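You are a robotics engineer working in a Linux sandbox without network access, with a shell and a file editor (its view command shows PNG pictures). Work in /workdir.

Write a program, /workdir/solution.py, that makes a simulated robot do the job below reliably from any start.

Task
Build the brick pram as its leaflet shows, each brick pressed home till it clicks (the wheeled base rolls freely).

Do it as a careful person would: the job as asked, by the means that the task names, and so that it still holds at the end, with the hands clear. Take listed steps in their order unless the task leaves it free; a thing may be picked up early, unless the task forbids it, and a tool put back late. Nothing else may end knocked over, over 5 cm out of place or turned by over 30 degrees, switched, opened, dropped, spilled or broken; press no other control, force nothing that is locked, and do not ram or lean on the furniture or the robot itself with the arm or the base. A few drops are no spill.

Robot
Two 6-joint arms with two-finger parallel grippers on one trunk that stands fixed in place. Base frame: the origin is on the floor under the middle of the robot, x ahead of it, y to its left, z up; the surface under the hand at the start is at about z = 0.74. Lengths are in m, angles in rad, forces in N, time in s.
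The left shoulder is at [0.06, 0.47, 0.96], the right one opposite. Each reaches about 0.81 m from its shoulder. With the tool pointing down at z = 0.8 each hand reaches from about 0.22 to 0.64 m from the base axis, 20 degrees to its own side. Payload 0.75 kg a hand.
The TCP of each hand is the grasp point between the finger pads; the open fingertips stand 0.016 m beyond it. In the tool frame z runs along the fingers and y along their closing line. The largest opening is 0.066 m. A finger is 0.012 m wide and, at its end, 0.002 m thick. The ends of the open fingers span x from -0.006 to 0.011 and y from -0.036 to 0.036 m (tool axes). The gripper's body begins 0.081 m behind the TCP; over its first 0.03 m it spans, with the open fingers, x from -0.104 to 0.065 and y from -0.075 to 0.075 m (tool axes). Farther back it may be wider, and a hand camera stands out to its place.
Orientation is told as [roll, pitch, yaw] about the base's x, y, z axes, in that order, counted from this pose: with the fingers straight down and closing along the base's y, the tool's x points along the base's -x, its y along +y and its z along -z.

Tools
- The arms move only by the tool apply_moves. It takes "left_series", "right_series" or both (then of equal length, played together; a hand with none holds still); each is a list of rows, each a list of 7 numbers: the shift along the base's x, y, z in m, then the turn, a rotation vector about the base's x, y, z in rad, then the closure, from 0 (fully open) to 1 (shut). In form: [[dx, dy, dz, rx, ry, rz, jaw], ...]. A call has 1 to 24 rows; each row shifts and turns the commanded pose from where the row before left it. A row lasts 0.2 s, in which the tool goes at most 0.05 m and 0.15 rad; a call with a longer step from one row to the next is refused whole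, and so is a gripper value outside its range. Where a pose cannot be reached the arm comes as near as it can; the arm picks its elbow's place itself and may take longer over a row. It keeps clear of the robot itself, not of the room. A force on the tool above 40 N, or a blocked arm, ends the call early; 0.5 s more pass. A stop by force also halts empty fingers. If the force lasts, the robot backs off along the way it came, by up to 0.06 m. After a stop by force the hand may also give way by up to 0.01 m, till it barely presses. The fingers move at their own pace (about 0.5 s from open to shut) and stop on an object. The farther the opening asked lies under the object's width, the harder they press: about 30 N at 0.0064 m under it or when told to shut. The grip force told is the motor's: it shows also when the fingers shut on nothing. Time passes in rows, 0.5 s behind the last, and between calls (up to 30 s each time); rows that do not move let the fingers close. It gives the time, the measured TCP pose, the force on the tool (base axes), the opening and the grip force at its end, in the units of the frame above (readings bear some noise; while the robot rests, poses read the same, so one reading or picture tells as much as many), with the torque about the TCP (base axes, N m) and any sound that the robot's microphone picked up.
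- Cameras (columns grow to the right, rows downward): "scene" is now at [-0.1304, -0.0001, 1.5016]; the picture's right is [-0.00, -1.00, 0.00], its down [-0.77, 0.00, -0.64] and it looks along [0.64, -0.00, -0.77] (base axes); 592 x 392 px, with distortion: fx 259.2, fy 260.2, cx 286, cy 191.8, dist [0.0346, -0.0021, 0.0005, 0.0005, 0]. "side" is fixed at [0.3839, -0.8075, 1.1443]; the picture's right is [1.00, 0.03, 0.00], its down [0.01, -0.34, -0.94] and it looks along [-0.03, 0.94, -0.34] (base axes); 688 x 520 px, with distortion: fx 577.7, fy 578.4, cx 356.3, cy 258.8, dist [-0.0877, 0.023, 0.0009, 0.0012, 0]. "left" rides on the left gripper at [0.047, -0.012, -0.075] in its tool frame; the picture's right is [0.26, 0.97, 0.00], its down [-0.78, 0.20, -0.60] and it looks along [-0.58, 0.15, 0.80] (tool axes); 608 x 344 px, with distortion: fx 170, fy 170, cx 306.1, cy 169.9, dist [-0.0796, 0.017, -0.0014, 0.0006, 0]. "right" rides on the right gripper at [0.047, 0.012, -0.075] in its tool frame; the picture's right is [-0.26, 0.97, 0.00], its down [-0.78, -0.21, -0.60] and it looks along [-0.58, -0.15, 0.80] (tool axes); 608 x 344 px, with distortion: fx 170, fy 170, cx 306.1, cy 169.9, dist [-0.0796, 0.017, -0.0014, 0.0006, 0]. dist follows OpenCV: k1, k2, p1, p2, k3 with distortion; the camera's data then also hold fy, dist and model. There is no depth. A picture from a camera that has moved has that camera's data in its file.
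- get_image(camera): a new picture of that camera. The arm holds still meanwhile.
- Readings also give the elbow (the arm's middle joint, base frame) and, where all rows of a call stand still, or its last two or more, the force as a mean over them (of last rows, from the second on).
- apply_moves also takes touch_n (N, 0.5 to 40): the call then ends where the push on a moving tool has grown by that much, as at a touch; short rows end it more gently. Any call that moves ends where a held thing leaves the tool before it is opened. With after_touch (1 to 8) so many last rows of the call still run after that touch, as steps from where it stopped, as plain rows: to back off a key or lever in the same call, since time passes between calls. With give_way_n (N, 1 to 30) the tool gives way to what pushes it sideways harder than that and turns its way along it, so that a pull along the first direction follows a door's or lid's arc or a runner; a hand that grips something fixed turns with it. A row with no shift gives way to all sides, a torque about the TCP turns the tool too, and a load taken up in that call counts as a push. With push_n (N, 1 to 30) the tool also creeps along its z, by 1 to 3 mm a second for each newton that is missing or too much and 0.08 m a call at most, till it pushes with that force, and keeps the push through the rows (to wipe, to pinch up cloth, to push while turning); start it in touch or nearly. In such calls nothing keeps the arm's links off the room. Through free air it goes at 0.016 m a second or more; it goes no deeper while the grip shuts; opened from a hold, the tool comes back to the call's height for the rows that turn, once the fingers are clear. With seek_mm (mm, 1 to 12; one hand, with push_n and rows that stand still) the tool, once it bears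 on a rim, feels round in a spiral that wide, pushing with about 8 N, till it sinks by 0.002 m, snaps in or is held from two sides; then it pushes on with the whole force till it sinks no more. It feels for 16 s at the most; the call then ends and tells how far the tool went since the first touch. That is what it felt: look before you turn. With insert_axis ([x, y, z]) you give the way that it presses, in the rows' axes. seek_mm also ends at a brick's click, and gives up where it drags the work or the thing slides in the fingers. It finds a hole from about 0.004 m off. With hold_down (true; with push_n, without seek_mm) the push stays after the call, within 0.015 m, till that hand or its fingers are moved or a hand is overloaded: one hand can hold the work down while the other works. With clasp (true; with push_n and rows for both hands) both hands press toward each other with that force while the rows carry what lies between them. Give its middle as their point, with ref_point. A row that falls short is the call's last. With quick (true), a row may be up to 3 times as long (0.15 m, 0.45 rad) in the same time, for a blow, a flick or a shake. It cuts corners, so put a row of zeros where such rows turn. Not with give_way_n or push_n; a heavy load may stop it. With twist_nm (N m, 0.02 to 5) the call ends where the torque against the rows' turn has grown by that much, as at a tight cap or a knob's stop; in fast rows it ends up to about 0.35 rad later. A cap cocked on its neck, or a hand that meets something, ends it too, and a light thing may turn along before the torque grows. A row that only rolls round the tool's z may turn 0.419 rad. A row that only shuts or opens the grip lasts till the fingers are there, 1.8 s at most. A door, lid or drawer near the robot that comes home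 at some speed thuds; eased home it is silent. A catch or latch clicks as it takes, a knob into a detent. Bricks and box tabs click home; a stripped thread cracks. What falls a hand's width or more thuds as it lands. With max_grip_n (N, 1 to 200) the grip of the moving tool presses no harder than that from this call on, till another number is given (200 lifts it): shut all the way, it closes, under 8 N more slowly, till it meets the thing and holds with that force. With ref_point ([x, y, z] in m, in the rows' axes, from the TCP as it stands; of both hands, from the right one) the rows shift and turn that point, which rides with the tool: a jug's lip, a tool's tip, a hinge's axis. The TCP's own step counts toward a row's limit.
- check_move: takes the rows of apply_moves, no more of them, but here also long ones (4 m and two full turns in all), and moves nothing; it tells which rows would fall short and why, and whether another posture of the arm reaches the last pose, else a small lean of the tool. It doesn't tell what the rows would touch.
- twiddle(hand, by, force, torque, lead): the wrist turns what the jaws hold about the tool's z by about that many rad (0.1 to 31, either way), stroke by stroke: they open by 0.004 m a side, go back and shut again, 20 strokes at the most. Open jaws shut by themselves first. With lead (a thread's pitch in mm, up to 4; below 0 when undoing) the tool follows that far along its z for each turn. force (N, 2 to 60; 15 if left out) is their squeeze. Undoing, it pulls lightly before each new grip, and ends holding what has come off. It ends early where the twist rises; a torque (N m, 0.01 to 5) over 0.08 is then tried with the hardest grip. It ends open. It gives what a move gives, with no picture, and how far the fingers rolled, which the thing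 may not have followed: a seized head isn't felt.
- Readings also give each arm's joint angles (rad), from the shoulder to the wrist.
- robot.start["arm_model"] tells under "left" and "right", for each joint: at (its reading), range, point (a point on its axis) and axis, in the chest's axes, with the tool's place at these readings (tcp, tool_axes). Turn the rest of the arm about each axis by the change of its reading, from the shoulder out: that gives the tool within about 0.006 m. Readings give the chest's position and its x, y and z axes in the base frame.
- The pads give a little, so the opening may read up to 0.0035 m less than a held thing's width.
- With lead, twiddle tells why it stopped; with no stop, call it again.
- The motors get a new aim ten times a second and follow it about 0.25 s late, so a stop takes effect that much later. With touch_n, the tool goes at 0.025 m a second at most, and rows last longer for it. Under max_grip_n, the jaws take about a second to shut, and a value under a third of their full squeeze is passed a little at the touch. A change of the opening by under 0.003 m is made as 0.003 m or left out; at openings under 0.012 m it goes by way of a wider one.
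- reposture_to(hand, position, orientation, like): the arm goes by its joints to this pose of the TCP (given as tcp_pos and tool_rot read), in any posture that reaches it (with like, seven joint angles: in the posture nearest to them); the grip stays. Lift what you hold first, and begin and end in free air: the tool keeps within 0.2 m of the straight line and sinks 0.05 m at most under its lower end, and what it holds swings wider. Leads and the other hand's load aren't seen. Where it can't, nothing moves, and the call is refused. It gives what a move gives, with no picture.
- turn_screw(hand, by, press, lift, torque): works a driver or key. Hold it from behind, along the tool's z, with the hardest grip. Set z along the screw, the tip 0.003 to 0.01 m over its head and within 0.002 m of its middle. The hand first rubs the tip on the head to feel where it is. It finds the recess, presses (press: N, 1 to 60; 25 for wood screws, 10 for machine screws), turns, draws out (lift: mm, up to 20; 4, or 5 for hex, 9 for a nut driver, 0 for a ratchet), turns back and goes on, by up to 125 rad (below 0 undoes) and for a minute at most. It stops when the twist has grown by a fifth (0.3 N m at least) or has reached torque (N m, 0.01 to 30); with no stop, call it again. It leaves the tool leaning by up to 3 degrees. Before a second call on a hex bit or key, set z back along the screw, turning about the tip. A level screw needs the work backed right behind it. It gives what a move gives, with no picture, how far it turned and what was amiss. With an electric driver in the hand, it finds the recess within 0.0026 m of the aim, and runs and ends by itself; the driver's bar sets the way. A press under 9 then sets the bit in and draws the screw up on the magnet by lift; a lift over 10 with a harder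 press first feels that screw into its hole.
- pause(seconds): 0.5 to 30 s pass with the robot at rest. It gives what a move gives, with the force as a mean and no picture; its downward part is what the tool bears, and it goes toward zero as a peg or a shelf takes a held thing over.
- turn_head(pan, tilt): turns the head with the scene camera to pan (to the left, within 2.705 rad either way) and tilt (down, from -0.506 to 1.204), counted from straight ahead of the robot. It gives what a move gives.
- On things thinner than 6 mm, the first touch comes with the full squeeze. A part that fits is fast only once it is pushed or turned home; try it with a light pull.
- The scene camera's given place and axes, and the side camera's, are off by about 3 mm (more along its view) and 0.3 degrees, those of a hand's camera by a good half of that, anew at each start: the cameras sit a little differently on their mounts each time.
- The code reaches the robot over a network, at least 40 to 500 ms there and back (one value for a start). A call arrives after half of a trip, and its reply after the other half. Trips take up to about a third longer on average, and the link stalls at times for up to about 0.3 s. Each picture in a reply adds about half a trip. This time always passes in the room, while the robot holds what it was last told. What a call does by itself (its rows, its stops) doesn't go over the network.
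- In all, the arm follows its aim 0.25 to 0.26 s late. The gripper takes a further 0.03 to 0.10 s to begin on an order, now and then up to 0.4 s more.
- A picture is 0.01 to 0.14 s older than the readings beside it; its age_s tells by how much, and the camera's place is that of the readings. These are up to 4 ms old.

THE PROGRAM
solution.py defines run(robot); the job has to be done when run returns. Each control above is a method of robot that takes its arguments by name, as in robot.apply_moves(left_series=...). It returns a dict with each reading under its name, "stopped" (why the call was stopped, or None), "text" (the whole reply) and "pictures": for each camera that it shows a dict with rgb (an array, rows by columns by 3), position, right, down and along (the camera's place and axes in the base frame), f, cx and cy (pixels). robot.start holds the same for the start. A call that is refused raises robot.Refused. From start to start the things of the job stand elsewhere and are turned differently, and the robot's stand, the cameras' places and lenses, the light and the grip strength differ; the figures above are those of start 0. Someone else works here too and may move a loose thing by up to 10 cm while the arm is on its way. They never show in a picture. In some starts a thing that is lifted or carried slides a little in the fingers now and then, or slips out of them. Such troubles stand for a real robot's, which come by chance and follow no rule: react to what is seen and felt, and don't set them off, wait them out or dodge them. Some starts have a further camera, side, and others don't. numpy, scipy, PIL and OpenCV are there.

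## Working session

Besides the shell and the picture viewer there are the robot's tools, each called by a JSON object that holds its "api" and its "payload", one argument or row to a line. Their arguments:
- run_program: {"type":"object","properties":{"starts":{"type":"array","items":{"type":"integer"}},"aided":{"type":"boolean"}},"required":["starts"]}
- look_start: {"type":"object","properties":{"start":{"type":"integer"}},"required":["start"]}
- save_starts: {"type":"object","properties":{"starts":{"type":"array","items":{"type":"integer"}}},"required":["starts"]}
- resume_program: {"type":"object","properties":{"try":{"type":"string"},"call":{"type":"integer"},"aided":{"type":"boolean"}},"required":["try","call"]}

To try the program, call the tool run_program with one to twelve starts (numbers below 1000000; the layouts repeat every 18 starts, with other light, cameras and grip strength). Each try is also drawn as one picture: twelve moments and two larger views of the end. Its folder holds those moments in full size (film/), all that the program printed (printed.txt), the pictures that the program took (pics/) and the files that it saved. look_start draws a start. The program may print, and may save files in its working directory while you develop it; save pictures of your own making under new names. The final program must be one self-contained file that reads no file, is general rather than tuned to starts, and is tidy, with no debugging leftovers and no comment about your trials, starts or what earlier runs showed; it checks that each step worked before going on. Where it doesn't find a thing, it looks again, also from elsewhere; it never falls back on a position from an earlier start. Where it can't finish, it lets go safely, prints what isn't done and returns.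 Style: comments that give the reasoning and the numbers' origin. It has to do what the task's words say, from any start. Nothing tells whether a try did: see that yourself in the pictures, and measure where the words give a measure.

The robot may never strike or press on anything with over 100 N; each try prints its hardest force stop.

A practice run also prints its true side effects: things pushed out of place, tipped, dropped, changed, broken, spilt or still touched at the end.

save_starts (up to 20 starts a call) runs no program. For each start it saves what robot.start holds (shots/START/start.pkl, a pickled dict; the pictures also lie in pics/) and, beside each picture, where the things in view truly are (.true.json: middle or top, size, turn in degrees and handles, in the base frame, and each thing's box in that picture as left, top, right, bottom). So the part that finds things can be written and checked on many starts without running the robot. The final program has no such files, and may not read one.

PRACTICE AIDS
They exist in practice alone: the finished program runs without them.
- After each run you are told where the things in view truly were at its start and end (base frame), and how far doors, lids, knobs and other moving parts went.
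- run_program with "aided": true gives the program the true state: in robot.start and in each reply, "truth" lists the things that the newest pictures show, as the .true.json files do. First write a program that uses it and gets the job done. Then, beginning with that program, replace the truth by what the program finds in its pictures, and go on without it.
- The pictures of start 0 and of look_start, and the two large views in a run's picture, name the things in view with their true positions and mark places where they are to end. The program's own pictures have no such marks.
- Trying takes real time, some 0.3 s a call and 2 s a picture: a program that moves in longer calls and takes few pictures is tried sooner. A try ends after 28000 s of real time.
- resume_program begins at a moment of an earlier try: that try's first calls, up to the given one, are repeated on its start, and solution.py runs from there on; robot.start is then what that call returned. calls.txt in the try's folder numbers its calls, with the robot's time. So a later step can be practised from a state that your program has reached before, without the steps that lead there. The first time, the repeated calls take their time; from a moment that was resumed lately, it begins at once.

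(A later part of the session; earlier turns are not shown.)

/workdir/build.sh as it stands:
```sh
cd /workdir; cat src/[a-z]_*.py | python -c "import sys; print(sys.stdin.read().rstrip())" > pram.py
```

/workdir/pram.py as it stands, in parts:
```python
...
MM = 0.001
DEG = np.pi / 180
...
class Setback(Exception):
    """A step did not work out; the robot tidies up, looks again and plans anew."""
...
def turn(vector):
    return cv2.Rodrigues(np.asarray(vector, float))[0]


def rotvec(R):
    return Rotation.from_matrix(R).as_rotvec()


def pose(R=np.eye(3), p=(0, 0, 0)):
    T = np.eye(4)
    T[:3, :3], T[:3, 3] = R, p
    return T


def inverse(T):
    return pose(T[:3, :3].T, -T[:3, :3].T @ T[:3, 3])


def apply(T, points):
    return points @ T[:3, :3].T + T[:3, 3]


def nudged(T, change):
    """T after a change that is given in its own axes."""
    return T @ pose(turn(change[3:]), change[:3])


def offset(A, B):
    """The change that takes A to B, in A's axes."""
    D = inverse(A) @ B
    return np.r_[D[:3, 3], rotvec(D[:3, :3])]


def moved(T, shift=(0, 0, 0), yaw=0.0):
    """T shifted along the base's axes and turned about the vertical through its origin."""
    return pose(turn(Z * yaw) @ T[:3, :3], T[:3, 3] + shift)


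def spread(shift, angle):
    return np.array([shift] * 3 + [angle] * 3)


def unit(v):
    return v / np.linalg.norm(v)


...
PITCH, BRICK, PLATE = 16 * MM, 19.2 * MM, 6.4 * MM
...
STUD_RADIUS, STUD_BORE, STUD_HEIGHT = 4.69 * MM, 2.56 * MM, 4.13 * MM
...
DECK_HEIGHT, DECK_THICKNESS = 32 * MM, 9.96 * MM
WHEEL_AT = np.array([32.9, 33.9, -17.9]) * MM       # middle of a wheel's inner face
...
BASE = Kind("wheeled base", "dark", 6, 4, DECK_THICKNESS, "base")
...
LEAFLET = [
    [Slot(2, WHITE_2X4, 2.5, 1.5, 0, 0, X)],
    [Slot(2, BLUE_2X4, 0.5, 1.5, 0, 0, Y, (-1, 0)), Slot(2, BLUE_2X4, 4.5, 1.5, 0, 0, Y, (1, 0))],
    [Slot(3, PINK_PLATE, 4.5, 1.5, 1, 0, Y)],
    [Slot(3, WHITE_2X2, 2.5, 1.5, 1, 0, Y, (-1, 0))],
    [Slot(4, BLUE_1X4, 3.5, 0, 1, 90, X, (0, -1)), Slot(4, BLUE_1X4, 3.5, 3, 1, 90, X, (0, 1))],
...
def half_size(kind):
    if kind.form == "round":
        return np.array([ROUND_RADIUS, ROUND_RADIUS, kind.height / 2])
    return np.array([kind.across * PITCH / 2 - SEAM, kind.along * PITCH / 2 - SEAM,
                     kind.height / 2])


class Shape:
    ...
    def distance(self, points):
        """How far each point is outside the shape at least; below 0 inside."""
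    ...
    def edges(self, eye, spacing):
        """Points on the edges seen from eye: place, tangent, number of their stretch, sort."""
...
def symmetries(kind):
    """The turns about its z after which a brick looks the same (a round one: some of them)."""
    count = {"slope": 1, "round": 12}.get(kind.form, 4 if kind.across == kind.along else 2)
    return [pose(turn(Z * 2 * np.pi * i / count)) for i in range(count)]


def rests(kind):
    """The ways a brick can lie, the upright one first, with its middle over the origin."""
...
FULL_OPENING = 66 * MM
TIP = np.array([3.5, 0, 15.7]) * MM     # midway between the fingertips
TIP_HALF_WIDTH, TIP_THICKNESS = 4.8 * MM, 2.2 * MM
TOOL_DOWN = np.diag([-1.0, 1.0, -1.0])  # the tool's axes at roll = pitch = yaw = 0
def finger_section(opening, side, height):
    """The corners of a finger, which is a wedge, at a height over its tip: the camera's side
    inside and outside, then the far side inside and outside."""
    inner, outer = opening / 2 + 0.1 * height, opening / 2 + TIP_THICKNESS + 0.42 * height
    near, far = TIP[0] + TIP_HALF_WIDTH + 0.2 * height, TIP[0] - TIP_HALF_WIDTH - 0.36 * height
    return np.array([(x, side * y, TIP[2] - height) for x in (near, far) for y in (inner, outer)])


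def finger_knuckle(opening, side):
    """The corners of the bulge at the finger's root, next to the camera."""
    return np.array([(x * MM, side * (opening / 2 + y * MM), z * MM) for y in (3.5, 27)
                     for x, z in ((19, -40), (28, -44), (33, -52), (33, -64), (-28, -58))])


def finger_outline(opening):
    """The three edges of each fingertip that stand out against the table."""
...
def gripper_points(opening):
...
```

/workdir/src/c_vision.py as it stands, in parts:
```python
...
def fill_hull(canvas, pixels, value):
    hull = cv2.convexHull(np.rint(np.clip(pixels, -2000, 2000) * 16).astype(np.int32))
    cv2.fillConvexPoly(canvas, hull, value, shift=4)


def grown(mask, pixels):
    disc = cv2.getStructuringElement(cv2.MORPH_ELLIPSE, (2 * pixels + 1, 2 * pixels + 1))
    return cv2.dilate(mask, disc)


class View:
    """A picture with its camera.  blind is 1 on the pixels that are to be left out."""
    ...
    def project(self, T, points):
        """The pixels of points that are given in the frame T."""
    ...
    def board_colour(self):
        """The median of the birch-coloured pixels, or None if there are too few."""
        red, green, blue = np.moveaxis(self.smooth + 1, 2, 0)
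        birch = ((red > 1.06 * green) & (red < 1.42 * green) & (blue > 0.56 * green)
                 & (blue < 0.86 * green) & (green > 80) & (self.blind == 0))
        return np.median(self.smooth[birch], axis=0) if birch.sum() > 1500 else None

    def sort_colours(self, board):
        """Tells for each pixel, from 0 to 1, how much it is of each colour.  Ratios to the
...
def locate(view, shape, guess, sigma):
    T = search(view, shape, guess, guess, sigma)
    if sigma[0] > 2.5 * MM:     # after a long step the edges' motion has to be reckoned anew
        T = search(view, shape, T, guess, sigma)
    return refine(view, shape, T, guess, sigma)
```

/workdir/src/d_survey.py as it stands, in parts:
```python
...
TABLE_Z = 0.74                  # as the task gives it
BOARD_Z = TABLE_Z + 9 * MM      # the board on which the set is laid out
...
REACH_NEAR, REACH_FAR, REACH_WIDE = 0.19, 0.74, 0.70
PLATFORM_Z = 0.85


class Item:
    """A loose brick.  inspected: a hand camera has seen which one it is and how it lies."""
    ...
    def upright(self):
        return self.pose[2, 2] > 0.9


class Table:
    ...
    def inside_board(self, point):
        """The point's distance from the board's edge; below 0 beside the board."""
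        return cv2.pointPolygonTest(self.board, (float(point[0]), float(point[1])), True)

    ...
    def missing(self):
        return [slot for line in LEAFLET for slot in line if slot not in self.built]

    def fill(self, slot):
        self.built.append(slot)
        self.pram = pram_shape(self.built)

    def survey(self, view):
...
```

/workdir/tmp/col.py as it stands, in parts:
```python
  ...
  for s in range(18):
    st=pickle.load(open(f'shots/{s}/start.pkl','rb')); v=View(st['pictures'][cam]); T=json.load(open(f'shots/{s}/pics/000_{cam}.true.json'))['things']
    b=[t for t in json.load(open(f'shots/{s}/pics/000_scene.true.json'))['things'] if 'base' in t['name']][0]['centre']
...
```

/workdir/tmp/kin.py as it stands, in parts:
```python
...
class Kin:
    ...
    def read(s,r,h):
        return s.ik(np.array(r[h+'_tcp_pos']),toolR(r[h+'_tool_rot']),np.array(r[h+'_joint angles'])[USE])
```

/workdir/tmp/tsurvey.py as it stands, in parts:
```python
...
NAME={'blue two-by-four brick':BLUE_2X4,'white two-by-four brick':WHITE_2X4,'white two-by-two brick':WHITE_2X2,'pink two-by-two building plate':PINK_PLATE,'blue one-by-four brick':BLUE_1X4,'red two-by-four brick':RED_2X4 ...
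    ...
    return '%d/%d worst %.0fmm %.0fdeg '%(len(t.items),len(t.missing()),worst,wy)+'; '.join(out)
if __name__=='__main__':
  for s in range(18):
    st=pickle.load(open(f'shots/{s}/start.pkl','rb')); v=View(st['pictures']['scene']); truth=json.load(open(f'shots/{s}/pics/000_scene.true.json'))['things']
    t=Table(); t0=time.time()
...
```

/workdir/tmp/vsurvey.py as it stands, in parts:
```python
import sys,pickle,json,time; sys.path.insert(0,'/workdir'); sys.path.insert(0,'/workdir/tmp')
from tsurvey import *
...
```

```bash
cd /workdir; python - <<'E'
s=open('src/c_vision.py').read()
s=s.replace('''        return np.median(self.smooth[birch], axis=0) if birch.sum() > 1500 else None
''','''        if birch.sum() < 1500:
            return None
        pixels = self.smooth[birch]
        unclipped = pixels[pixels[:, 0] <= max(245, np.percentile(pixels[:, 0], 10))]
        return np.median(unclipped / unclipped[:, 1:2], axis=0) * np.median(pixels[:, 1])
''')
s=s.replace('"""The median of the birch-coloured pixels, or None if there are too few."""','"""The colour of the birch board, or None if too little of it is in view."""')
open('src/c_vision.py','w').write(s)
E
cat > src/e_arm.py <<'E'
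# ---------------------------------------------------------------------------------------------
# The arms.  Each joint is a spring with friction: it stays put while its aim is within a band
# round it, and trails the aim by the band's edge when it moves.  So the program thinks in joint
# angles, adds the edge for each joint's direction, and moves as few joints as it can.
# ---------------------------------------------------------------------------------------------

JOINTS = [0, 1, 3, 4, 5, 6]     # the readings list a third joint, which these arms don't have
SHOULDER = 1                    # its angle falls as the hand goes down
# Measured on the arms, for waist, shoulder, elbow, forearm, wrist and roll: aim less angle while
# the angle rises and while it falls, the scatter of a small step, and the stiffness in N m / rad.
TRAIL = np.array([[3, -7, -1, 2, 5, 3], [-3, -46, -10, -2, -3, -3]]) * 1e-3
SCATTER = np.array([0.8, 2, 1.2, 1.2, 1.5, 1.5]) * 1e-3
STIFFNESS = np.array([250, 255, 250, 110, 110, 110])
WRIST_TO_TCP = 0.2
JOINT_SETS = np.array(list(itertools.product((False, True), repeat=6))[1:])


class Kinematics:
    def __init__(self, start, side):
        model, chest = start["arm_model"][side], np.array(start["chest position"])
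        self.zero, self.limits, self.points, axes = (
            np.array(model[key])[JOINTS] for key in ("at", "range", "point", "axis"))
        self.points += chest
        self.axes = axes / np.linalg.norm(axes, axis=1)[:, None]
        u, _, v = np.linalg.svd(np.array(model["tool_axes"]).T)
        self.tool = pose(u @ v, model["tcp"] + chest)

    def forward(self, angles):
        """The tool's pose and its Jacobian."""
        T, axes, points = np.eye(4), [], []
        for axis, point, angle in zip(self.axes, self.points, angles - self.zero):
            axes.append(T[:3, :3] @ axis)
            points.append(apply(T, point))
            R = turn(axis * angle)
            T = T @ pose(R, point - R @ point)
        T = T @ self.tool
        return T, np.vstack([np.cross(axes, T[:3, 3] - points).T, np.transpose(axes)])

    def wrist(self, T):
        """From the shoulder to the wrist, with the tool at T."""
        return T[:3, 3] - WRIST_TO_TCP * T[:3, 2] - self.points[SHOULDER]

    def solve(self, T, near=None):
        """The joint angles for the tool at T, or None."""
        if near is None:
            (x, y, _), (x0, y0, _) = self.wrist(T), self.wrist(self.tool)
            waist = self.zero[0] + self.axes[0, 2] * (np.arctan2(y, x) - np.arctan2(y0, x0))
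            near = np.array([waist, 0.2, 1.3, 0, 1.3, 0])   # elbow up, hand down
            here, jacobian = self.forward(near)
            near[5] = rotvec(T[:3, :3] @ here[:3, :3].T) @ jacobian[3:, 5]
        angles = near.copy()
        for _ in range(40):
            here, jacobian = self.forward(angles)
            miss = np.r_[T[:3, 3] - here[:3, 3], rotvec(T[:3, :3] @ here[:3, :3].T)]
            if np.abs(miss).max() < 1e-6:
                angles[5] = (angles[5] + np.pi) % (2 * np.pi) - np.pi
                inside = (angles > self.limits[:, 0] + 0.06) & (angles < self.limits[:, 1] - 0.06)
                return angles if inside.all() else None
            step = np.linalg.solve(jacobian.T @ jacobian + 1e-6 * np.eye(6), jacobian.T @ miss)
            angles += step * min(1, 0.3 / np.abs(step).max())
        return None


class Arm:
    """An arm's motion.  Its poses are the survey's: the readings, corrected by lean and bias."""

    def __init__(self, robot, side):
        self.robot, self.side = robot, side
        self.kinematics = Kinematics(robot.start, side)
        self.lean, self.bias = np.eye(3), np.zeros(3)
        self.trail, self.closure, self.clicks = TRAIL.copy(), 0.0, 0
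        self._take(robot.start)
        self.aim = self.angles.copy()

    def _take(self, reply):
        """The TCP's place is told finely and the angles coarsely, so both are merged."""
        def reading(name):
            return np.array(reply[f"{self.side}_{name}"])

        angles = reading("joint angles")[JOINTS]
        T, jacobian = self.kinematics.forward(angles)
        R = Rotation.from_euler("xyz", reading("tool_rot")).as_matrix() @ TOOL_DOWN
        miss = np.r_[reading("tcp_pos") - T[:3, 3], rotvec(R @ T[:3, :3].T)]
        weighted = jacobian.T * spread(15, 1) ** 2
        self.angles = angles + np.linalg.solve(weighted @ jacobian + np.eye(6), weighted @ miss)
        self.read_pose, self.jacobian = self.kinematics.forward(self.angles)
        self.width = float(reading("width"))
        self.clicks += "click" in str(reply.get("heard"))

    @property
    def tool(self):
        return pose(self.lean @ self.read_pose[:3, :3], self.read_pose[:3, 3] + self.bias)

    def as_read(self, T):
        return pose(self.lean.T @ T[:3, :3], T[:3, 3] - self.bias)

    def stretch(self, T):
        return np.linalg.norm(self.kinematics.wrist(self.as_read(T)))

    def solve(self, T, near=None):
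        angles = self.kinematics.solve(self.as_read(T), near)
        if angles is None:
            raise Setback(f"the {self.side} arm does not reach there")
        return angles

    def send(self, aims, pace=0.04, rest=0):
        """Takes the commanded pose through the joint aims, by pace a row at most.  Gives why the
        robot stopped it, or None."""
        rows, T = [], self.kinematics.forward(self.aim)[0]
        for aim in aims:
            goal = self.kinematics.forward(aim)[0]
            shift, rotation = goal[:3, 3] - T[:3, 3], rotvec(goal[:3, :3] @ T[:3, :3].T)
            count = int(max(np.linalg.norm(shift) / pace, np.linalg.norm(rotation) / 0.14)) + 1
            rows += [[*(shift / count).tolist(), *(rotation / count).tolist(), self.closure]] * count
            T = goal
        rows += [[0] * 6 + [self.closure]] * rest
        self.aim = aims[-1].copy()
        for first in range(0, len(rows), 24):
            reply = self.robot.apply_moves(**{f"{self.side}_series": rows[first:first + 24]})
            self._take(reply)
            if reply["stopped"]:
                self.aim = self.angles.copy()   # a stop puts the command where the tool is
                return reply["stopped"]
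        return None

    def follow(self, path, pace=0.04):
        """Takes the joints through the angles of the path; one that need not move keeps its aim."""
        aims, aim, angles = [], self.aim, self.angles
        for goal in path:
            edge = np.where(goal > angles, *self.trail)
            aim, angles = np.where(goal == angles, aim, goal + edge), goal
            aims.append(aim)
        stopped = self.send(aims, pace)
        if stopped:
            raise Setback(f"the {self.side} arm was stopped: {stopped}")

    def step(self, change):
        """A small step of the joints.  What it falls short by goes into the bands' edges."""
        start = self.angles
        self.follow([start + change], pace=0.012)
        gone = self.angles - start
        gain = np.where(gone * np.sign(change) > 0.001, 0.6, 0.3) * (change != 0)
        edge = (change < 0).astype(int), np.arange(6)
        self.trail[edge] += gain * np.clip(change - gone, -0.006, 0.006)
        self.trail = np.clip(self.trail, TRAIL - 0.012, TRAIL + 0.012)

    def travel(self, *goals, pace=0.04):
        """Goes straight from goal to goal.  The hand turns on the way as the joints would turn
        it, so the roll never runs into its stop."""
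        path, angles = [], self.angles
        for goal in goals:
            end = self.solve(goal)
            here, there = (self.kinematics.forward(a)[0][:3, 3] for a in (angles, end))
            count = int(max(np.linalg.norm(there - here) / 0.04,
                            np.abs(end - angles).max() / 0.25)) + 1
            for t in np.arange(1, count) / count:
                between = angles + t * (end - angles)
                T = pose(self.kinematics.forward(between)[0][:3, :3], here + t * (there - here))
                straight = self.kinematics.solve(T, between)
                path.append(between if straight is None else straight)
            path.append(end)
            angles = end
        self.follow(path, pace)

    def rise(self, height):
        """Goes straight up, or as nearly so as the arm's length allows."""
        inward = -unit(self.kinematics.wrist(self.read_pose) * (1, 1, 0))
        for share in (0, 0.1, 0.3, 0.6):
            goal = moved(self.tool, (Z + share * inward) * height)
            if self.stretch(goal) < 0.597:
                break
        self.travel(goal, pace=0.02)

    def open_to(self, opening):
        self.closure = float(np.clip(1 - opening / FULL_OPENING, 0, 1))
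        self.send([self.aim], rest=3)

    def load(self, direction):
        """How hard the tool presses along a direction, by the shoulder's spring."""
        lever = self.jacobian[:3, SHOULDER] @ direction
        strain = self.aim[SHOULDER] - self.angles[SHOULDER] - TRAIL[0, SHOULDER]
        return STIFFNESS[SHOULDER] * strain / lever

    def push(self, start, direction, force):
        """Presses along the line through the read pose start.  Each joint's aim is moved by just
        what the force bends it, so that the tool does not wander sideways."""
        miss = np.r_[start[:3, 3] - self.read_pose[:3, 3],
                     rotvec(start[:3, :3] @ self.read_pose[:3, :3].T)]
        miss[:3] -= direction * (miss[:3] @ direction)
        edge = self.trail.mean(0)
        edge[SHOULDER] = TRAIL[0, SHOULDER]
        aim = self.angles + np.linalg.solve(self.jacobian, miss) + edge \
            + self.jacobian[:3].T @ direction * force / STIFFNESS
        return self.send([aim], pace=0.003, rest=1)

    def ease(self):
        """Takes the load off without moving: the shoulder's aim goes to where it would lift."""
        edge = self.trail.mean(0)
        edge[SHOULDER] = TRAIL[1, SHOULDER]
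        self.send([self.angles + edge], pace=0.012)

    def park(self):
        """Straight ahead of its shoulder and high up, the arm hides nothing from the scene
        camera.  reposture_to also sets the command outright, so small errors don't add up."""
        goal = pose(TOOL_DOWN, self.kinematics.points[SHOULDER] + (0.3, 0, 0.1))
        angles = self.kinematics.solve(goal)
        if self.tool[2, 3] < CLEAR_Z:
            self.rise(CLEAR_Z - self.tool[2, 3])
        self.travel(pose(self.lean @ goal[:3, :3], goal[:3, 3] + self.bias))
        self._take(self.robot.reposture_to(hand=self.side, position=goal[:3, 3].tolist(),
                                           orientation=[0, 0, 0],
                                           like=np.insert(angles, 2, 0).tolist()))
        self.aim = angles


E
cat > src/f_hand.py <<'E'
# ---------------------------------------------------------------------------------------------
# A hand with its camera
# ---------------------------------------------------------------------------------------------

# The left camera's place and axes (right, down, along) in the tool's frame, as the task gives
# them; the right one is its mirror image.
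LEFT_MOUNT = pose(np.array([[0.2559, -0.7756, -0.5770], [0.9667, 0.2052, 0.1529],
                            [-0.0002, -0.5969, 0.8023]]), (0.0471, -0.0125, -0.076))
RIGHT_MOUNT = np.diag([1, -1, 1, 1]) @ LEFT_MOUNT @ np.diag([-1, 1, 1, 1])


class Hand(Arm):
    def __init__(self, robot, side):
        super().__init__(robot, side)
        self.nominal_mount = self.mount = LEFT_MOUNT if side == "left" else RIGHT_MOUNT
        self.mount_errors = []
        self.board_colour = None
        self.held = None        # (shape, its pose in the tool's frame)

    def look(self):
        view = View(self.robot.get_image(camera=self.side)["pictures"][self.side])
        if self.width > 0.064 and self.held is None and len(self.mount_errors) < 7:
            self._calibrate(view)
        view.pose = self.tool @ self.mount
        for side in (-1, 1):
            wedge = np.vstack([finger_section(self.width, side, h) for h in (0, 62 * MM)])
            for corners in (wedge, finger_knuckle(self.width, side)):
                fill_hull(view.blind, view.project(self.tool, corners), 1)
        view.blind = grown(view.blind, 3)
        colour = view.board_colour()
        self.board_colour = self.board_colour if colour is None else colour
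        if self.board_colour is None:
            raise Setback(f"the {self.side} camera does not see the board")
        view.sort_colours(self.board_colour)
        return view

    def _calibrate(self, view):
        """The camera sits some millimetres off its given place.  The open fingertips show by how
        much; the median keeps out a picture with something dark behind them."""
        view.pose = self.nominal_mount
        tool = locate(view, finger_outline(self.width), np.eye(4), spread(2.6 * MM, 0.2 * DEG))
        self.mount_errors.append(offset(np.eye(4), tool))
        self.mount = inverse(nudged(np.eye(4), np.median(self.mount_errors, axis=0))) \
            @ self.nominal_mount

    def register(self, seen, expected, level=True):
        """Corrects the arm's readings by a thing that was seen elsewhere than expected, and
        gives the thing's pose after that.  The hand truly leans by up to 6 degrees, so a thing
        that is known to lie level tells where down is.  The readings' place is good to a
        centimetre or so; what is left over is the thing's own."""
        axis = np.cross(seen[:3, :3] @ expected[2, :3], Z) * level
        R = turn(axis)
        tool = pose(R, seen[:3, 3] - R @ seen[:3, 3]) @ self.tool
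        self.lean = R @ self.lean
        wanted = tool[:3, 3] + expected[:3, 3] - seen[:3, 3] - self.read_pose[:3, 3]
        self.bias = np.clip(wanted, -0.025, 0.025)
        return pose(R @ seen[:3, :3], expected[:3, 3] + self.bias - wanted)

    def track(self, view, shape, T, level=True):
        """Finds again a thing that was seen in the last picture."""
        return self.register(locate(view, shape, T, spread(2.5 * MM, 2 * DEG)), T, level)

    def response(self, goal, carried):
        """How the frame carried (given in the tool's) moves with each joint, in goal's axes."""
        arm = self.tool[:3, :3] @ carried[:3, 3]
        shift = self.jacobian[:3] + np.cross(self.jacobian[3:].T, arm).T
        return np.vstack([goal[:3, :3].T @ shift, goal[:3, :3].T @ self.jacobian[3:]])

    def miss(self, goal, carried, drop=0.0):
        """By how much the frame carried would miss goal after sinking by drop.  Only the
        shoulder moves for that, which is exact but follows an arc."""
        miss, response = offset(goal, self.tool @ carried), self.response(goal, carried)
        if drop:
            arc = np.eye(6)
            arc[:2, 2] = -response[:2, SHOULDER] / response[2, SHOULDER]
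            miss, response = arc @ miss - np.r_[Z * drop, 0, 0, 0], arc @ response
        return miss, response

    def trim(self, miss, response, tolerance):
        """One step against the miss, with the set of joints that promises to leave least of it:
        each joint that moves adds its own scatter."""
        miss, response = miss / tolerance, response / tolerance[:, None]
        best, least = None, np.inf
        for joints in JOINT_SETS:
            change = np.zeros(6)
            change[joints] = -np.linalg.lstsq(response[:, joints], miss, rcond=None)[0]
            left = np.sum((miss + response @ change) ** 2) \
                + 0.5 * np.sum((response * SCATTER)[:, joints] ** 2)
            if left < least:
                best, least = change, left
        self.step(best)

    def sink(self, goal, carried, depth):
        """Lowers the frame carried along goal's z with the shoulder alone."""
        change = np.zeros(6)
        change[SHOULDER] = -depth / self.response(goal, carried)[2, SHOULDER]
        self.follow([self.angles + change], pace=0.004)


E
cat > src/g_plan.py <<'E'
# ---------------------------------------------------------------------------------------------
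# Grips and plans
# ---------------------------------------------------------------------------------------------

# tool: the tool's pose in the thing's frame.  entry: how far the fingertips reach under its top.
Grip = namedtuple("Grip", "tool width opening entry tilt")
Plan = namedtuple("Plan", "cost hand item grip goal slot")

# The hand leans about its closing line, with its camera on the high side.  That brings the wrist
# nearer to the shoulder and lets the camera look down on the studs.
TILTS = np.array([20, 28, 12, 35, 3, -8]) * DEG
LONGEST_STRETCH = 0.583     # shoulder to wrist; the arm is straight at 0.606
PRAM_MARGIN = 0.07          # from the board's front edge to the pram's middle


def make_grip(middle, closing, up, tilt, width, top, lowest):
    """The grip whose pads are on the vertical through middle, with the fingertips' low corner
    at the height lowest.  All in the thing's frame; heights run along up."""
    outward = np.cross(closing, -up)
    R = np.array([outward, closing, -up]).T @ turn(Y * tilt)
    corner = TIP_HALF_WIDTH * abs(np.sin(tilt))
    tip = middle + up * (lowest + corner - middle @ up)
    tip += outward * min(top - lowest, 10 * MM) / 2 * np.tan(tilt)
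    return Grip(pose(R, tip - R @ TIP), width, min(FULL_OPENING, width + 12 * MM), top - lowest,
                tilt)


def slot_grips(slot):
    """The grips with which a brick can go into its slot."""
    kind, closing = slot.kind, slot.pose[:3, :3].T @ slot.closing
    # Pads that close along y let the pram tip about them, so they stay inside its axles.
    x = slot.pose[0, 3]
    inward = (np.clip(x, -26 * MM, 26 * MM) - x) * slot.closing[1]
    # The fingertips must end above the studs beneath, or at least above the bricks beneath.
    lowest = 1.8 * MM if kind.height == PLATE else STUD_HEIGHT + 2.5 * MM
    return [make_grip(slot.pose[0, :3] * inward, side * closing, Z, tilt,
                      2 * np.abs(closing) @ half_size(kind), kind.height, lowest)
            for side in (1, -1) for tilt in TILTS]


def loose_grips(item, tilts):
    """The grips on the middle of a brick, however it lies."""
    half = half_size(item.kind)
    up = np.rint(item.pose[2, :3] / np.abs(item.pose[2, :3]).max() * 0.51)
    axes = [X, Y]
    if item.kind.form == "round":
        up = Z * up[2] if up[2] else unit(item.pose[2, :3] * (1, 1, 0))
        axes = [T[:3, 0] for T in symmetries(item.kind)[:6]] if up[2] else [np.cross(up, Z)]
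    middle = Z * half[2]
    reach = half[0] if item.kind.form == "round" and not up[2] else np.abs(up) @ half
    lowest = middle @ up + max(-4 * MM, 1.8 * MM - reach)
    return [make_grip(middle, side * axis, up, tilt,
                      2 * half[0] if item.kind.form == "round" else 2 * axis @ half,
                      middle @ up + reach, lowest)
            for axis in axes if abs(axis @ up) < 0.1 and (item.kind.form != "slope" or axis[1])
            for side in (1, -1) for tilt in tilts]


def pram_grips(built):
    """The grips across the highest part that is as wide as the pram."""
    tops = [(slot.pose[2, 3] + BRICK, slot.pose[0, 3]) for slot in built
            if slot.kind.across == 2 and slot.kind.along == 4]
    top, x = max(tops + [(0, 0)], key=lambda at: (round(at[0] / MM), -abs(at[1])))
    return [make_grip(X * max(x, -26 * MM), side * Y, Z, tilt * DEG, 2 * half_size(BASE)[1], top,
                      top - 10 * MM) for side in (1, -1) for tilt in (20, 10, 30, 0, 36, 42)]


class Planner:
    def __init__(self, table, hands):
        self.table, self.hands = table, hands
        self.failures = []      # (hand, kind, grip) of plans that did not work out

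    def is_clear(self, grip, T, ignore=None, margin=3 * MM):
        """Whether the open gripper gets down to a thing at T without touching anything else."""
        points = apply(T @ grip.tool, gripper_points(grip.opening))
        points = np.vstack([points + Z * height for height in (0, 12 * MM)])
        if points[:, 2].min() < TABLE_Z or \
                ((points[:, 0] < REACH_NEAR) & (points[:, 2] < PLATFORM_Z)).any():
            return False
        things = [(item.shape, item.pose) for item in self.table.items if item is not ignore]
        if ignore is not self.table.pram:
            things.append((self.table.pram, self.table.pram_pose))
        for shape, at in things:
            near = points[(np.linalg.norm(points - at[:3, 3], axis=1) < 0.11)
                          & (points[:, 2] < apply(at, shape.corners())[:, 2].max() + 0.01)]
            if len(near) and shape.distance(apply(inverse(at), near)).min() < margin:
                return False
        return True

    def is_free(self, shape, T, ignore, margin):
        """Whether the shape can stand at T, on the board and apart from everything else."""
        corners = apply(T, shape.corners())
        outline = cv2.convexHull(np.float32(corners[:, :2]))[:, 0]
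        if min(self.table.inside_board(corner) for corner in outline) < 12 * MM:
            return False
        others = [apply(item.pose, item.shape.corners())
                  for item in self.table.items if item is not ignore]
        if ignore is not self.table.pram:
            others.append(apply(self.table.pram_pose, self.table.pram.corners()))
        for other in others:
            theirs = cv2.convexHull(np.float32(other[:, :2]))[:, 0]
            for polygon, points in ((outline, theirs), (theirs, outline)):
                if any(cv2.pointPolygonTest(polygon, point.tolist(), True) > -margin
                       for point in points):
                    return False
        return True

    def _cost(self, hand, kind, grip, start, goal):
        """Lower is better; None if the arm is too short."""
        stretches = [hand.stretch(moved(T @ grip.tool, Z * 0.015)) for T in (start, goal)]
        if max(stretches) > LONGEST_STRETCH:
            return None
        repeats = sum(1 + 2 * np.allclose(grip.tool, old.tool, atol=0.01)
                      for who, what, old in self.failures if who is hand and what == kind)
        return (5 * max(0, stretches[0] - 0.55) + 10 * max(0, stretches[1] - 0.54)
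                + 0.4 * abs(abs(grip.tilt) - TILTS[0]) + 0.3 * (grip.tilt < 0) + 0.05 * repeats
                + 0.3 * np.linalg.norm(goal[:3, 3] - start[:3, 3]))

    @staticmethod
    def _has_room(hand, T):
        """Whether the hand can be at T and above it, with roll to spare for corrections."""
        solutions = [hand.kinematics.solve(hand.as_read(moved(T, Z * z))) for z in (0, 0.05)]
        return all(angles is not None and abs(angles[5]) < 2.75 for angles in solutions)

    def _first_sound(self, plans, start=None):
        """The cheapest of the plans that passes the slower checks."""
        for plan in sorted((plan for plan in plans if plan.cost is not None),
                           key=lambda plan: plan.cost):
            at = plan.item.pose if start is None else start
            if (self.is_clear(plan.grip, at, plan.item)
                    and (plan.slot or self.is_clear(plan.grip, plan.goal, plan.item))
                    and all(self._has_room(plan.hand, T @ plan.grip.tool)
                            for T in (at, plan.goal))):
                return plan
        return None

    def direct(self, slots, items, start=None):
        """A plan to take one of the items straight to one of the slots.  start: the item's pose
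        if it is to be supposed elsewhere."""
        plans = []
        for slot, item in itertools.product(slots, items):
            at = item.pose if start is None else start
            if item.kind != slot.kind or at[2, 2] < 0.9:
                continue
            for hand, grip, same in itertools.product(self.hands, slot_grips(slot),
                                                      symmetries(slot.kind)):
                grip = grip._replace(tool=same @ grip.tool)
                goal = self.table.pram_pose @ slot.pose @ inverse(same)
                plans.append(Plan(self._cost(hand, item.kind, grip, at, goal), hand, item, grip,
                                  goal, slot))
        return self._first_sound(plans, start)

    def _spots(self, item):
        """Free places on the board, the nearest first."""
        (x0, y0), (x1, y1) = self.table.board.min(0), self.table.board.max(0)
        spots = [np.array([x, y, BOARD_Z]) for x in np.arange(x0 + 0.045, x1 - 0.04, 0.03)
                 for y in np.arange(y0 + 0.045, y1 - 0.04, 0.03)]
        spots.sort(key=lambda spot: np.linalg.norm(spot - item.pose[:3, 3]))
        return [spot for spot in spots if self.is_free(item.shape, pose(p=spot), item, 0.03)]

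    def shift(self, slots, item):
        """A plan to put a brick that is hemmed in, turned badly or out of reach where it can be
        taken from better."""
        grips = loose_grips(item, TILTS)
        for spot in self._spots(item)[::2]:
            plans = []
            for yaw in np.arange(0, 360, 45) * DEG:
                goal = pose(turn(Z * yaw), spot)
                if self.is_free(item.shape, goal, item, 0.02) and self.direct(slots, [item], goal):
                    plans += [Plan(self._cost(hand, item.kind, grip, item.pose, goal), hand, item,
                                   grip, goal, None) for hand in self.hands for grip in grips]
            plan = self._first_sound(plans)
            if plan:
                return plan
        return None

    def stand_up(self, item):
        """A plan to give a fallen brick a quarter turn toward upright: the hand takes it leaning
        one way and puts it down leaning the other way.  The body of the gripper allows 40 degrees
        each way; the brick drops the rest by itself."""
        grips = loose_grips(item, np.array([40, -40]) * DEG)
        for spot in self._spots(item)[:30]:
            plans = []
            for grip in grips:
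                closing = grip.tool[:3, 1]
                rolled = item.pose[:3, :3] @ turn(closing * -np.sign(grip.tilt) * 90 * DEG)
                if rolled[2, 2] < item.pose[2, 2] + 0.5:
                    continue
                for hand, yaw in itertools.product(self.hands, np.arange(0, 360, 30) * DEG):
                    R = turn(Z * yaw) @ item.pose[:3, :3] @ turn(closing * -2 * grip.tilt)
                    goal = pose(R, spot - R[:, 2] * item.kind.height / 2 * (1, 1, 0))
                    goal[2, 3] += BOARD_Z - apply(goal, item.shape.corners())[:, 2].min()
                    cost = self._cost(hand, item.kind, grip, item.pose, goal)
                    plans.append(Plan(cost and cost + 0.03 * min(yaw, 2 * np.pi - yaw), hand, item,
                                      grip, goal, None))
            plan = self._first_sound(plans)
            if plan:
                return plan
        return None

    def pram_move(self):
        """A plan to bring the pram to where both arms reach it best, or None if it is near
        enough to that."""
        table = self.table

        def farthest(T):
            return max(np.linalg.norm((T[:3, 3] - hand.kinematics.points[SHOULDER])[:2])
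                       for hand in self.hands)

        front = max(table.board[:, 0].min() + PRAM_MARGIN, 0.33)   # hands stay off the platform
        goals = [pose(p=(front + x, y, BOARD_Z + DECK_HEIGHT))
                 for x in np.arange(0, 0.16, 0.015) for y in np.arange(-0.15, 0.151, 0.015)]
        goals = sorted((T for T in goals if self.is_free(table.pram, T, table.pram, 0.03)),
                       key=farthest)
        T = table.pram_pose
        wheels = [apply(T, WHEEL_AT * (i, j, 1)) for i in (-1, 1) for j in (-1.3, 1.3)]
        safe = min(map(table.inside_board, wheels)) > 12 * MM and T[0, 0] > np.cos(20 * DEG)
        for goal in goals[:40]:
            if safe and farthest(T) < max(0.56, farthest(goal) + 0.025):
                return None
            plan = self._first_sound(
                [Plan(self._cost(hand, BASE, grip, T, goal), hand, table.pram, grip, goal, None)
                 for hand in self.hands for grip in pram_grips(table.built)], T)
            if plan:
                return plan
        return None


E
python - <<'E'
s=open('/workdir/src/d_survey.py').read()
s=s.replace("PLATFORM_Z = 0.85\n","PLATFORM_Z = 0.85\nCLEAR_Z = BOARD_Z + 0.16        # with its TCP this high a hand passes over the finished pram\n")
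open('/workdir/src/d_survey.py','w').write(s)
E
cd /workdir; sh build.sh; cat > tmp/tplan.py <<'E'
import sys; sys.path.insert(0,'/workdir/tmp')
from tsurvey import *
class R: pass
def true_item(x):
    k=NAME[x['name']]; yaw=x['yaw']-(0 if 'slope' in x['name'] else 90)
    if x['tilt']>45: T=pose(turn(Z*yaw*DEG),(*x['centre'][:2],x['foot_top_z'][0]+.001))@rests(k)[1]
    else: T=pose(turn(Z*yaw*DEG),(*x['centre'][:2],x['foot_top_z'][0]))
    return Item(k,T)
def d(plan,start):
    g=plan.grip; T=plan.goal@g.tool
    return '%s%+d%s(%d,%d)'%(plan.hand.side[0].upper(),round(g.tilt/DEG),'xyXY'[np.argmax(np.r_[T[:2,0],-T[:2,0]])].swapcase(),plan.hand.stretch(start@g.tool)*1e3,plan.hand.stretch(T)*1e3)
if __name__=='__main__':
  for s in map(int,sys.argv[1:]) if sys.argv[1:] else range(18):
    st=pickle.load(open(f'shots/{s}/start.pkl','rb')); v=View(st['pictures']['scene']); truth=json.load(open(f'shots/{s}/pics/000_scene.true.json'))['things']
    allt={}
    for cam in('scene','left','right','side'):
        try:
            for x in json.load(open(f'shots/{s}/pics/000_{cam}.true.json'))['things']: allt[(x['name'],tuple(x['centre']))]=x
        except FileNotFoundError: pass
    truth=list(allt.values())
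    t=Table(); t.survey(v); r=R(); r.start=st; H=[Hand(r,h) for h in('left','right')]; P=Planner(t,H)
    t.items=[true_item(x) for x in truth if x['name'] in NAME]; b=[x for x in truth if 'base' in x['name']][0]; t.pram_pose=pose(p=(*b['centre'][:2],BOARD_Z+DECK_HEIGHT))
    out=[]; t0=time.time()
    for it in range(40):
        if not t.missing(): break
        p=P.pram_move()
        if p: out.append('pram->%.2f,%.2f '%tuple(p.goal[:2,3])+d(p,t.pram_pose)); t.pram_pose=p.goal; continue
        slots=[[x for x in l if x not in t.built] for l in LEAFLET]; slots=[l for l in slots if l][0]
        p=P.direct(slots,t.items)
        if p: out.append(d(p,p.item.pose)); t.fill(p.slot); t.items.remove(p.item); continue
        c=[i for i in t.items if i.kind==slots[0].kind]
        if not c: out.append('NOITEM'); t.fill(slots[0]); continue
        p=P.shift(slots,c[0]) if c[0].upright() else P.stand_up(c[0])
        if not p: out.append('STUCK '+c[0].kind.name); t.fill(slots[0]); t.items.remove(c[0]); continue
        out.append(('SHIFT ' if c[0].upright() else 'STAND ')+c[0].kind.name+d(p,p.item.pose)); c[0].pose=p.goal if c[0].upright() else pose(p=(*p.goal[:2,3],BOARD_Z))
    print(s,'%.0fs'%(time.time()-t0),' '.join(out))
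E
python tmp/tplan.py
```

```text
0 1s pram->0.33,-0.00 L+20X(528,509) L+20y(304,479) L+20X(361,520) R+20X(318,500) L+20X(303,521) L+20X(278,511) R+20Y(434,470) R+20Y(369,509) R+20X(423,501) L+20X(357,504) R+20X(474,506) R+20Y(305,487) L+20y(273,488) L+20y(290,509) L+20y(328,511)
1 1s pram->0.34,-0.00 R+20X(547,512) L+20y(368,484) L+20X(429,524) R+20X(322,503) L+20X(370,524) L+20X(342,514) R+20Y(429,476) R+20Y(376,514) R+20X(417,505) L+20X(302,507) R+20X(473,510) L+20y(340,494) R+20Y(265,494) L+20y(357,515) L+20y(394,517)
2 1s pram->0.40,-0.00 L+36X(554,518) L+20y(396,524) L+20X(446,529) R+28X(452,541) L+28X(368,541) L+20X(375,543) R+20Y(393,519) R+28Y(459,533) R+20X(487,531) L+20X(327,533) R+20X(542,536) R+20Y(276,538) L+20y(357,538) L+28y(355,537) L+28y(415,538)
3 1s pram->0.36,-0.00 R+20X(547,520) L+20y(375,495) L+20X(432,532) R+20X(430,510) L+20X(376,533) L+20X(349,522) R+20Y(429,488) R+20Y(375,526) R+20X(416,512) L+20X(308,514) R+20X(472,517) R+20Y(402,506) L+20y(345,506) L+20y(361,527) L+20y(397,529)
4 1s pram->0.35,-0.00 R+20X(546,518) L+20y(375,492) L+20X(432,530) R+20X(315,508) L+20X(375,531) L+20X(348,520) R+20Y(429,485) R+20Y(290,523) R+20X(417,510) L+20X(307,512) R+20X(472,515) R+20Y(482,503) L+20y(345,503) L+20y(361,524) L+20y(397,526)
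5 1s pram->0.40,-0.00 R+30X(539,525) L+20y(419,524) L+20X(482,529) R+28X(494,541) L+28X(397,541) L+20X(393,543) R+20Y(337,519) R+28Y(420,533) R+20X(439,531) L+20X(352,533) R+20X(499,536) L+20y(388,537) R+20Y(298,538) L+28y(385,537) L+28y(458,538)
6 1s pram->0.40,0.01 L+20X(548,524) L+20y(382,507) L+20X(410,538) R+20X(505,539) L+20X(376,538) L+20X(367,526) R+20Y(430,524) R+28Y(263,539) R+20X(515,541) L+20X(313,516) R+20X(566,546) R+20Y(422,542) L+20y(338,521) L+20y(346,541) L+28y(384,522)
7 1s pram->0.36,-0.00 R+20X(477,521) L+20y(366,496) L+20X(439,533) R+20X(463,511) L+20X(371,534) L+20X(335,523) R+20Y(359,489) R+20Y(307,527) L+20X(305,512) R+20X(346,515) R+20X(403,517) L+20y(347,507) STUCK yellow round L+20y(367,528) L+20y(409,530)
8 1s pram->0.36,-0.00 R+20X(477,521) L+20y(366,496) L+20X(440,533) R+20X(326,511) L+20X(371,534) L+20X(335,523) R+20Y(359,489) R+20Y(308,527) L+20X(305,512) R+20X(346,515) R+20X(403,518) L+20y(347,507) R+20Y(364,507) L+20y(367,528) L+20y(409,530)
9 1s pram->0.46,-0.00 L+42X(575,534) L+28y(434,540) L+28X(466,540) R+35X(368,556) L+35X(394,555) L+35X(380,543) R+28Y(408,537) R+35Y(439,554) R+28X(505,542) L+35X(331,532) R+12X(560,577) R+35Y(462,543) L+35y(425,543) L+35y(391,559) L+35y(467,560)
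10 1s pram->0.40,-0.00 R+30X(557,525) L+20y(418,523) L+20X(477,529) R+28X(449,540) L+28X(394,541) L+20X(394,543) R+20Y(354,518) R+28Y(205,533) R+20X(455,530) L+20X(350,533) R+20X(514,535) R+20Y(426,537) L+20y(384,537) L+28y(383,536) L+28y(450,538)
11 1s pram->0.46,-0.00 R+42X(567,535) L+28y(451,542) L+28X(496,542) SHIFT blue 2x4R+20Y(504,466) R+35X(358,558) L+35X(418,557) L+35X(398,545) R+28Y(370,539) R+35Y(297,556) R+28X(474,543) L+35X(353,533) R+20X(557,562) R+35Y(532,546) L+35y(453,546) L+35y(414,562) L+35y(501,563)
12 1s pram->0.40,-0.00 L+36X(554,517) L+20y(396,523) L+20X(446,529) R+28X(474,540) L+28X(368,540) L+20X(375,543) R+20Y(393,518) R+28Y(308,532) R+20X(487,530) L+20X(327,532) R+20X(542,535) L+20y(357,537) R+20Y(419,537) L+28y(355,536) L+28y(415,537)
13 1s pram->0.36,-0.08 R+20X(470,452) L+28y(419,533) R+20X(258,466) L+35X(491,564) pram->0.42,-0.00 R+30X(437,531) L+35X(408,535) L+28X(388,535) R+20Y(374,527) R+28Y(367,541) L+20X(375,536) R+20X(359,539) R+20X(423,541) L+28y(438,527) R+28Y(306,527) L+35y(400,529) pram->0.36,-0.00 L+20X(542,516) L+20y(363,527)
14 1s pram->0.40,-0.00 R+36X(549,516) L+20y(416,521) L+20X(474,527) R+28X(384,539) L+28X(391,539) L+20X(391,541) R+20Y(356,516) R+28Y(409,530) R+20X(458,529) L+20X(348,531) R+20X(517,534) L+20y(381,534) R+20Y(324,535) L+28y(379,534) L+28y(449,535)
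15 1s pram->0.35,-0.00 L+20X(524,517) L+20y(330,491) L+20X(371,529) R+20X(342,507) L+20X(326,529) L+20X(311,519) R+20Y(480,483) R+20Y(451,521) R+20X(470,509) L+20X(260,511) R+20X(519,514) R+20Y(269,501) L+20y(291,501) L+20y(301,522) L+20y(333,524)
16 1s pram->0.35,0.01 L+20X(515,504) L+20y(331,480) L+20X(367,516) R+20X(381,522) L+20X(327,517) L+20X(314,506) R+20Y(498,496) R+20Y(429,534) R+20X(487,523) L+20X(263,498) R+20X(536,528) R+20Y(534,514) L+20y(290,491) L+20y(300,512) L+20y(328,514)
17 1s pram->0.33,0.01 L+20X(494,494) L+20y(293,466) L+20X(337,506) R+20X(356,514) L+20X(291,507) L+20X(274,497) R+20Y(475,483) R+20Y(465,522) R+20X(466,516) L+20X(224,490) R+20X(512,521) R+20Y(234,499) L+20y(255,476) L+20y(268,497) L+20y(300,499)
```

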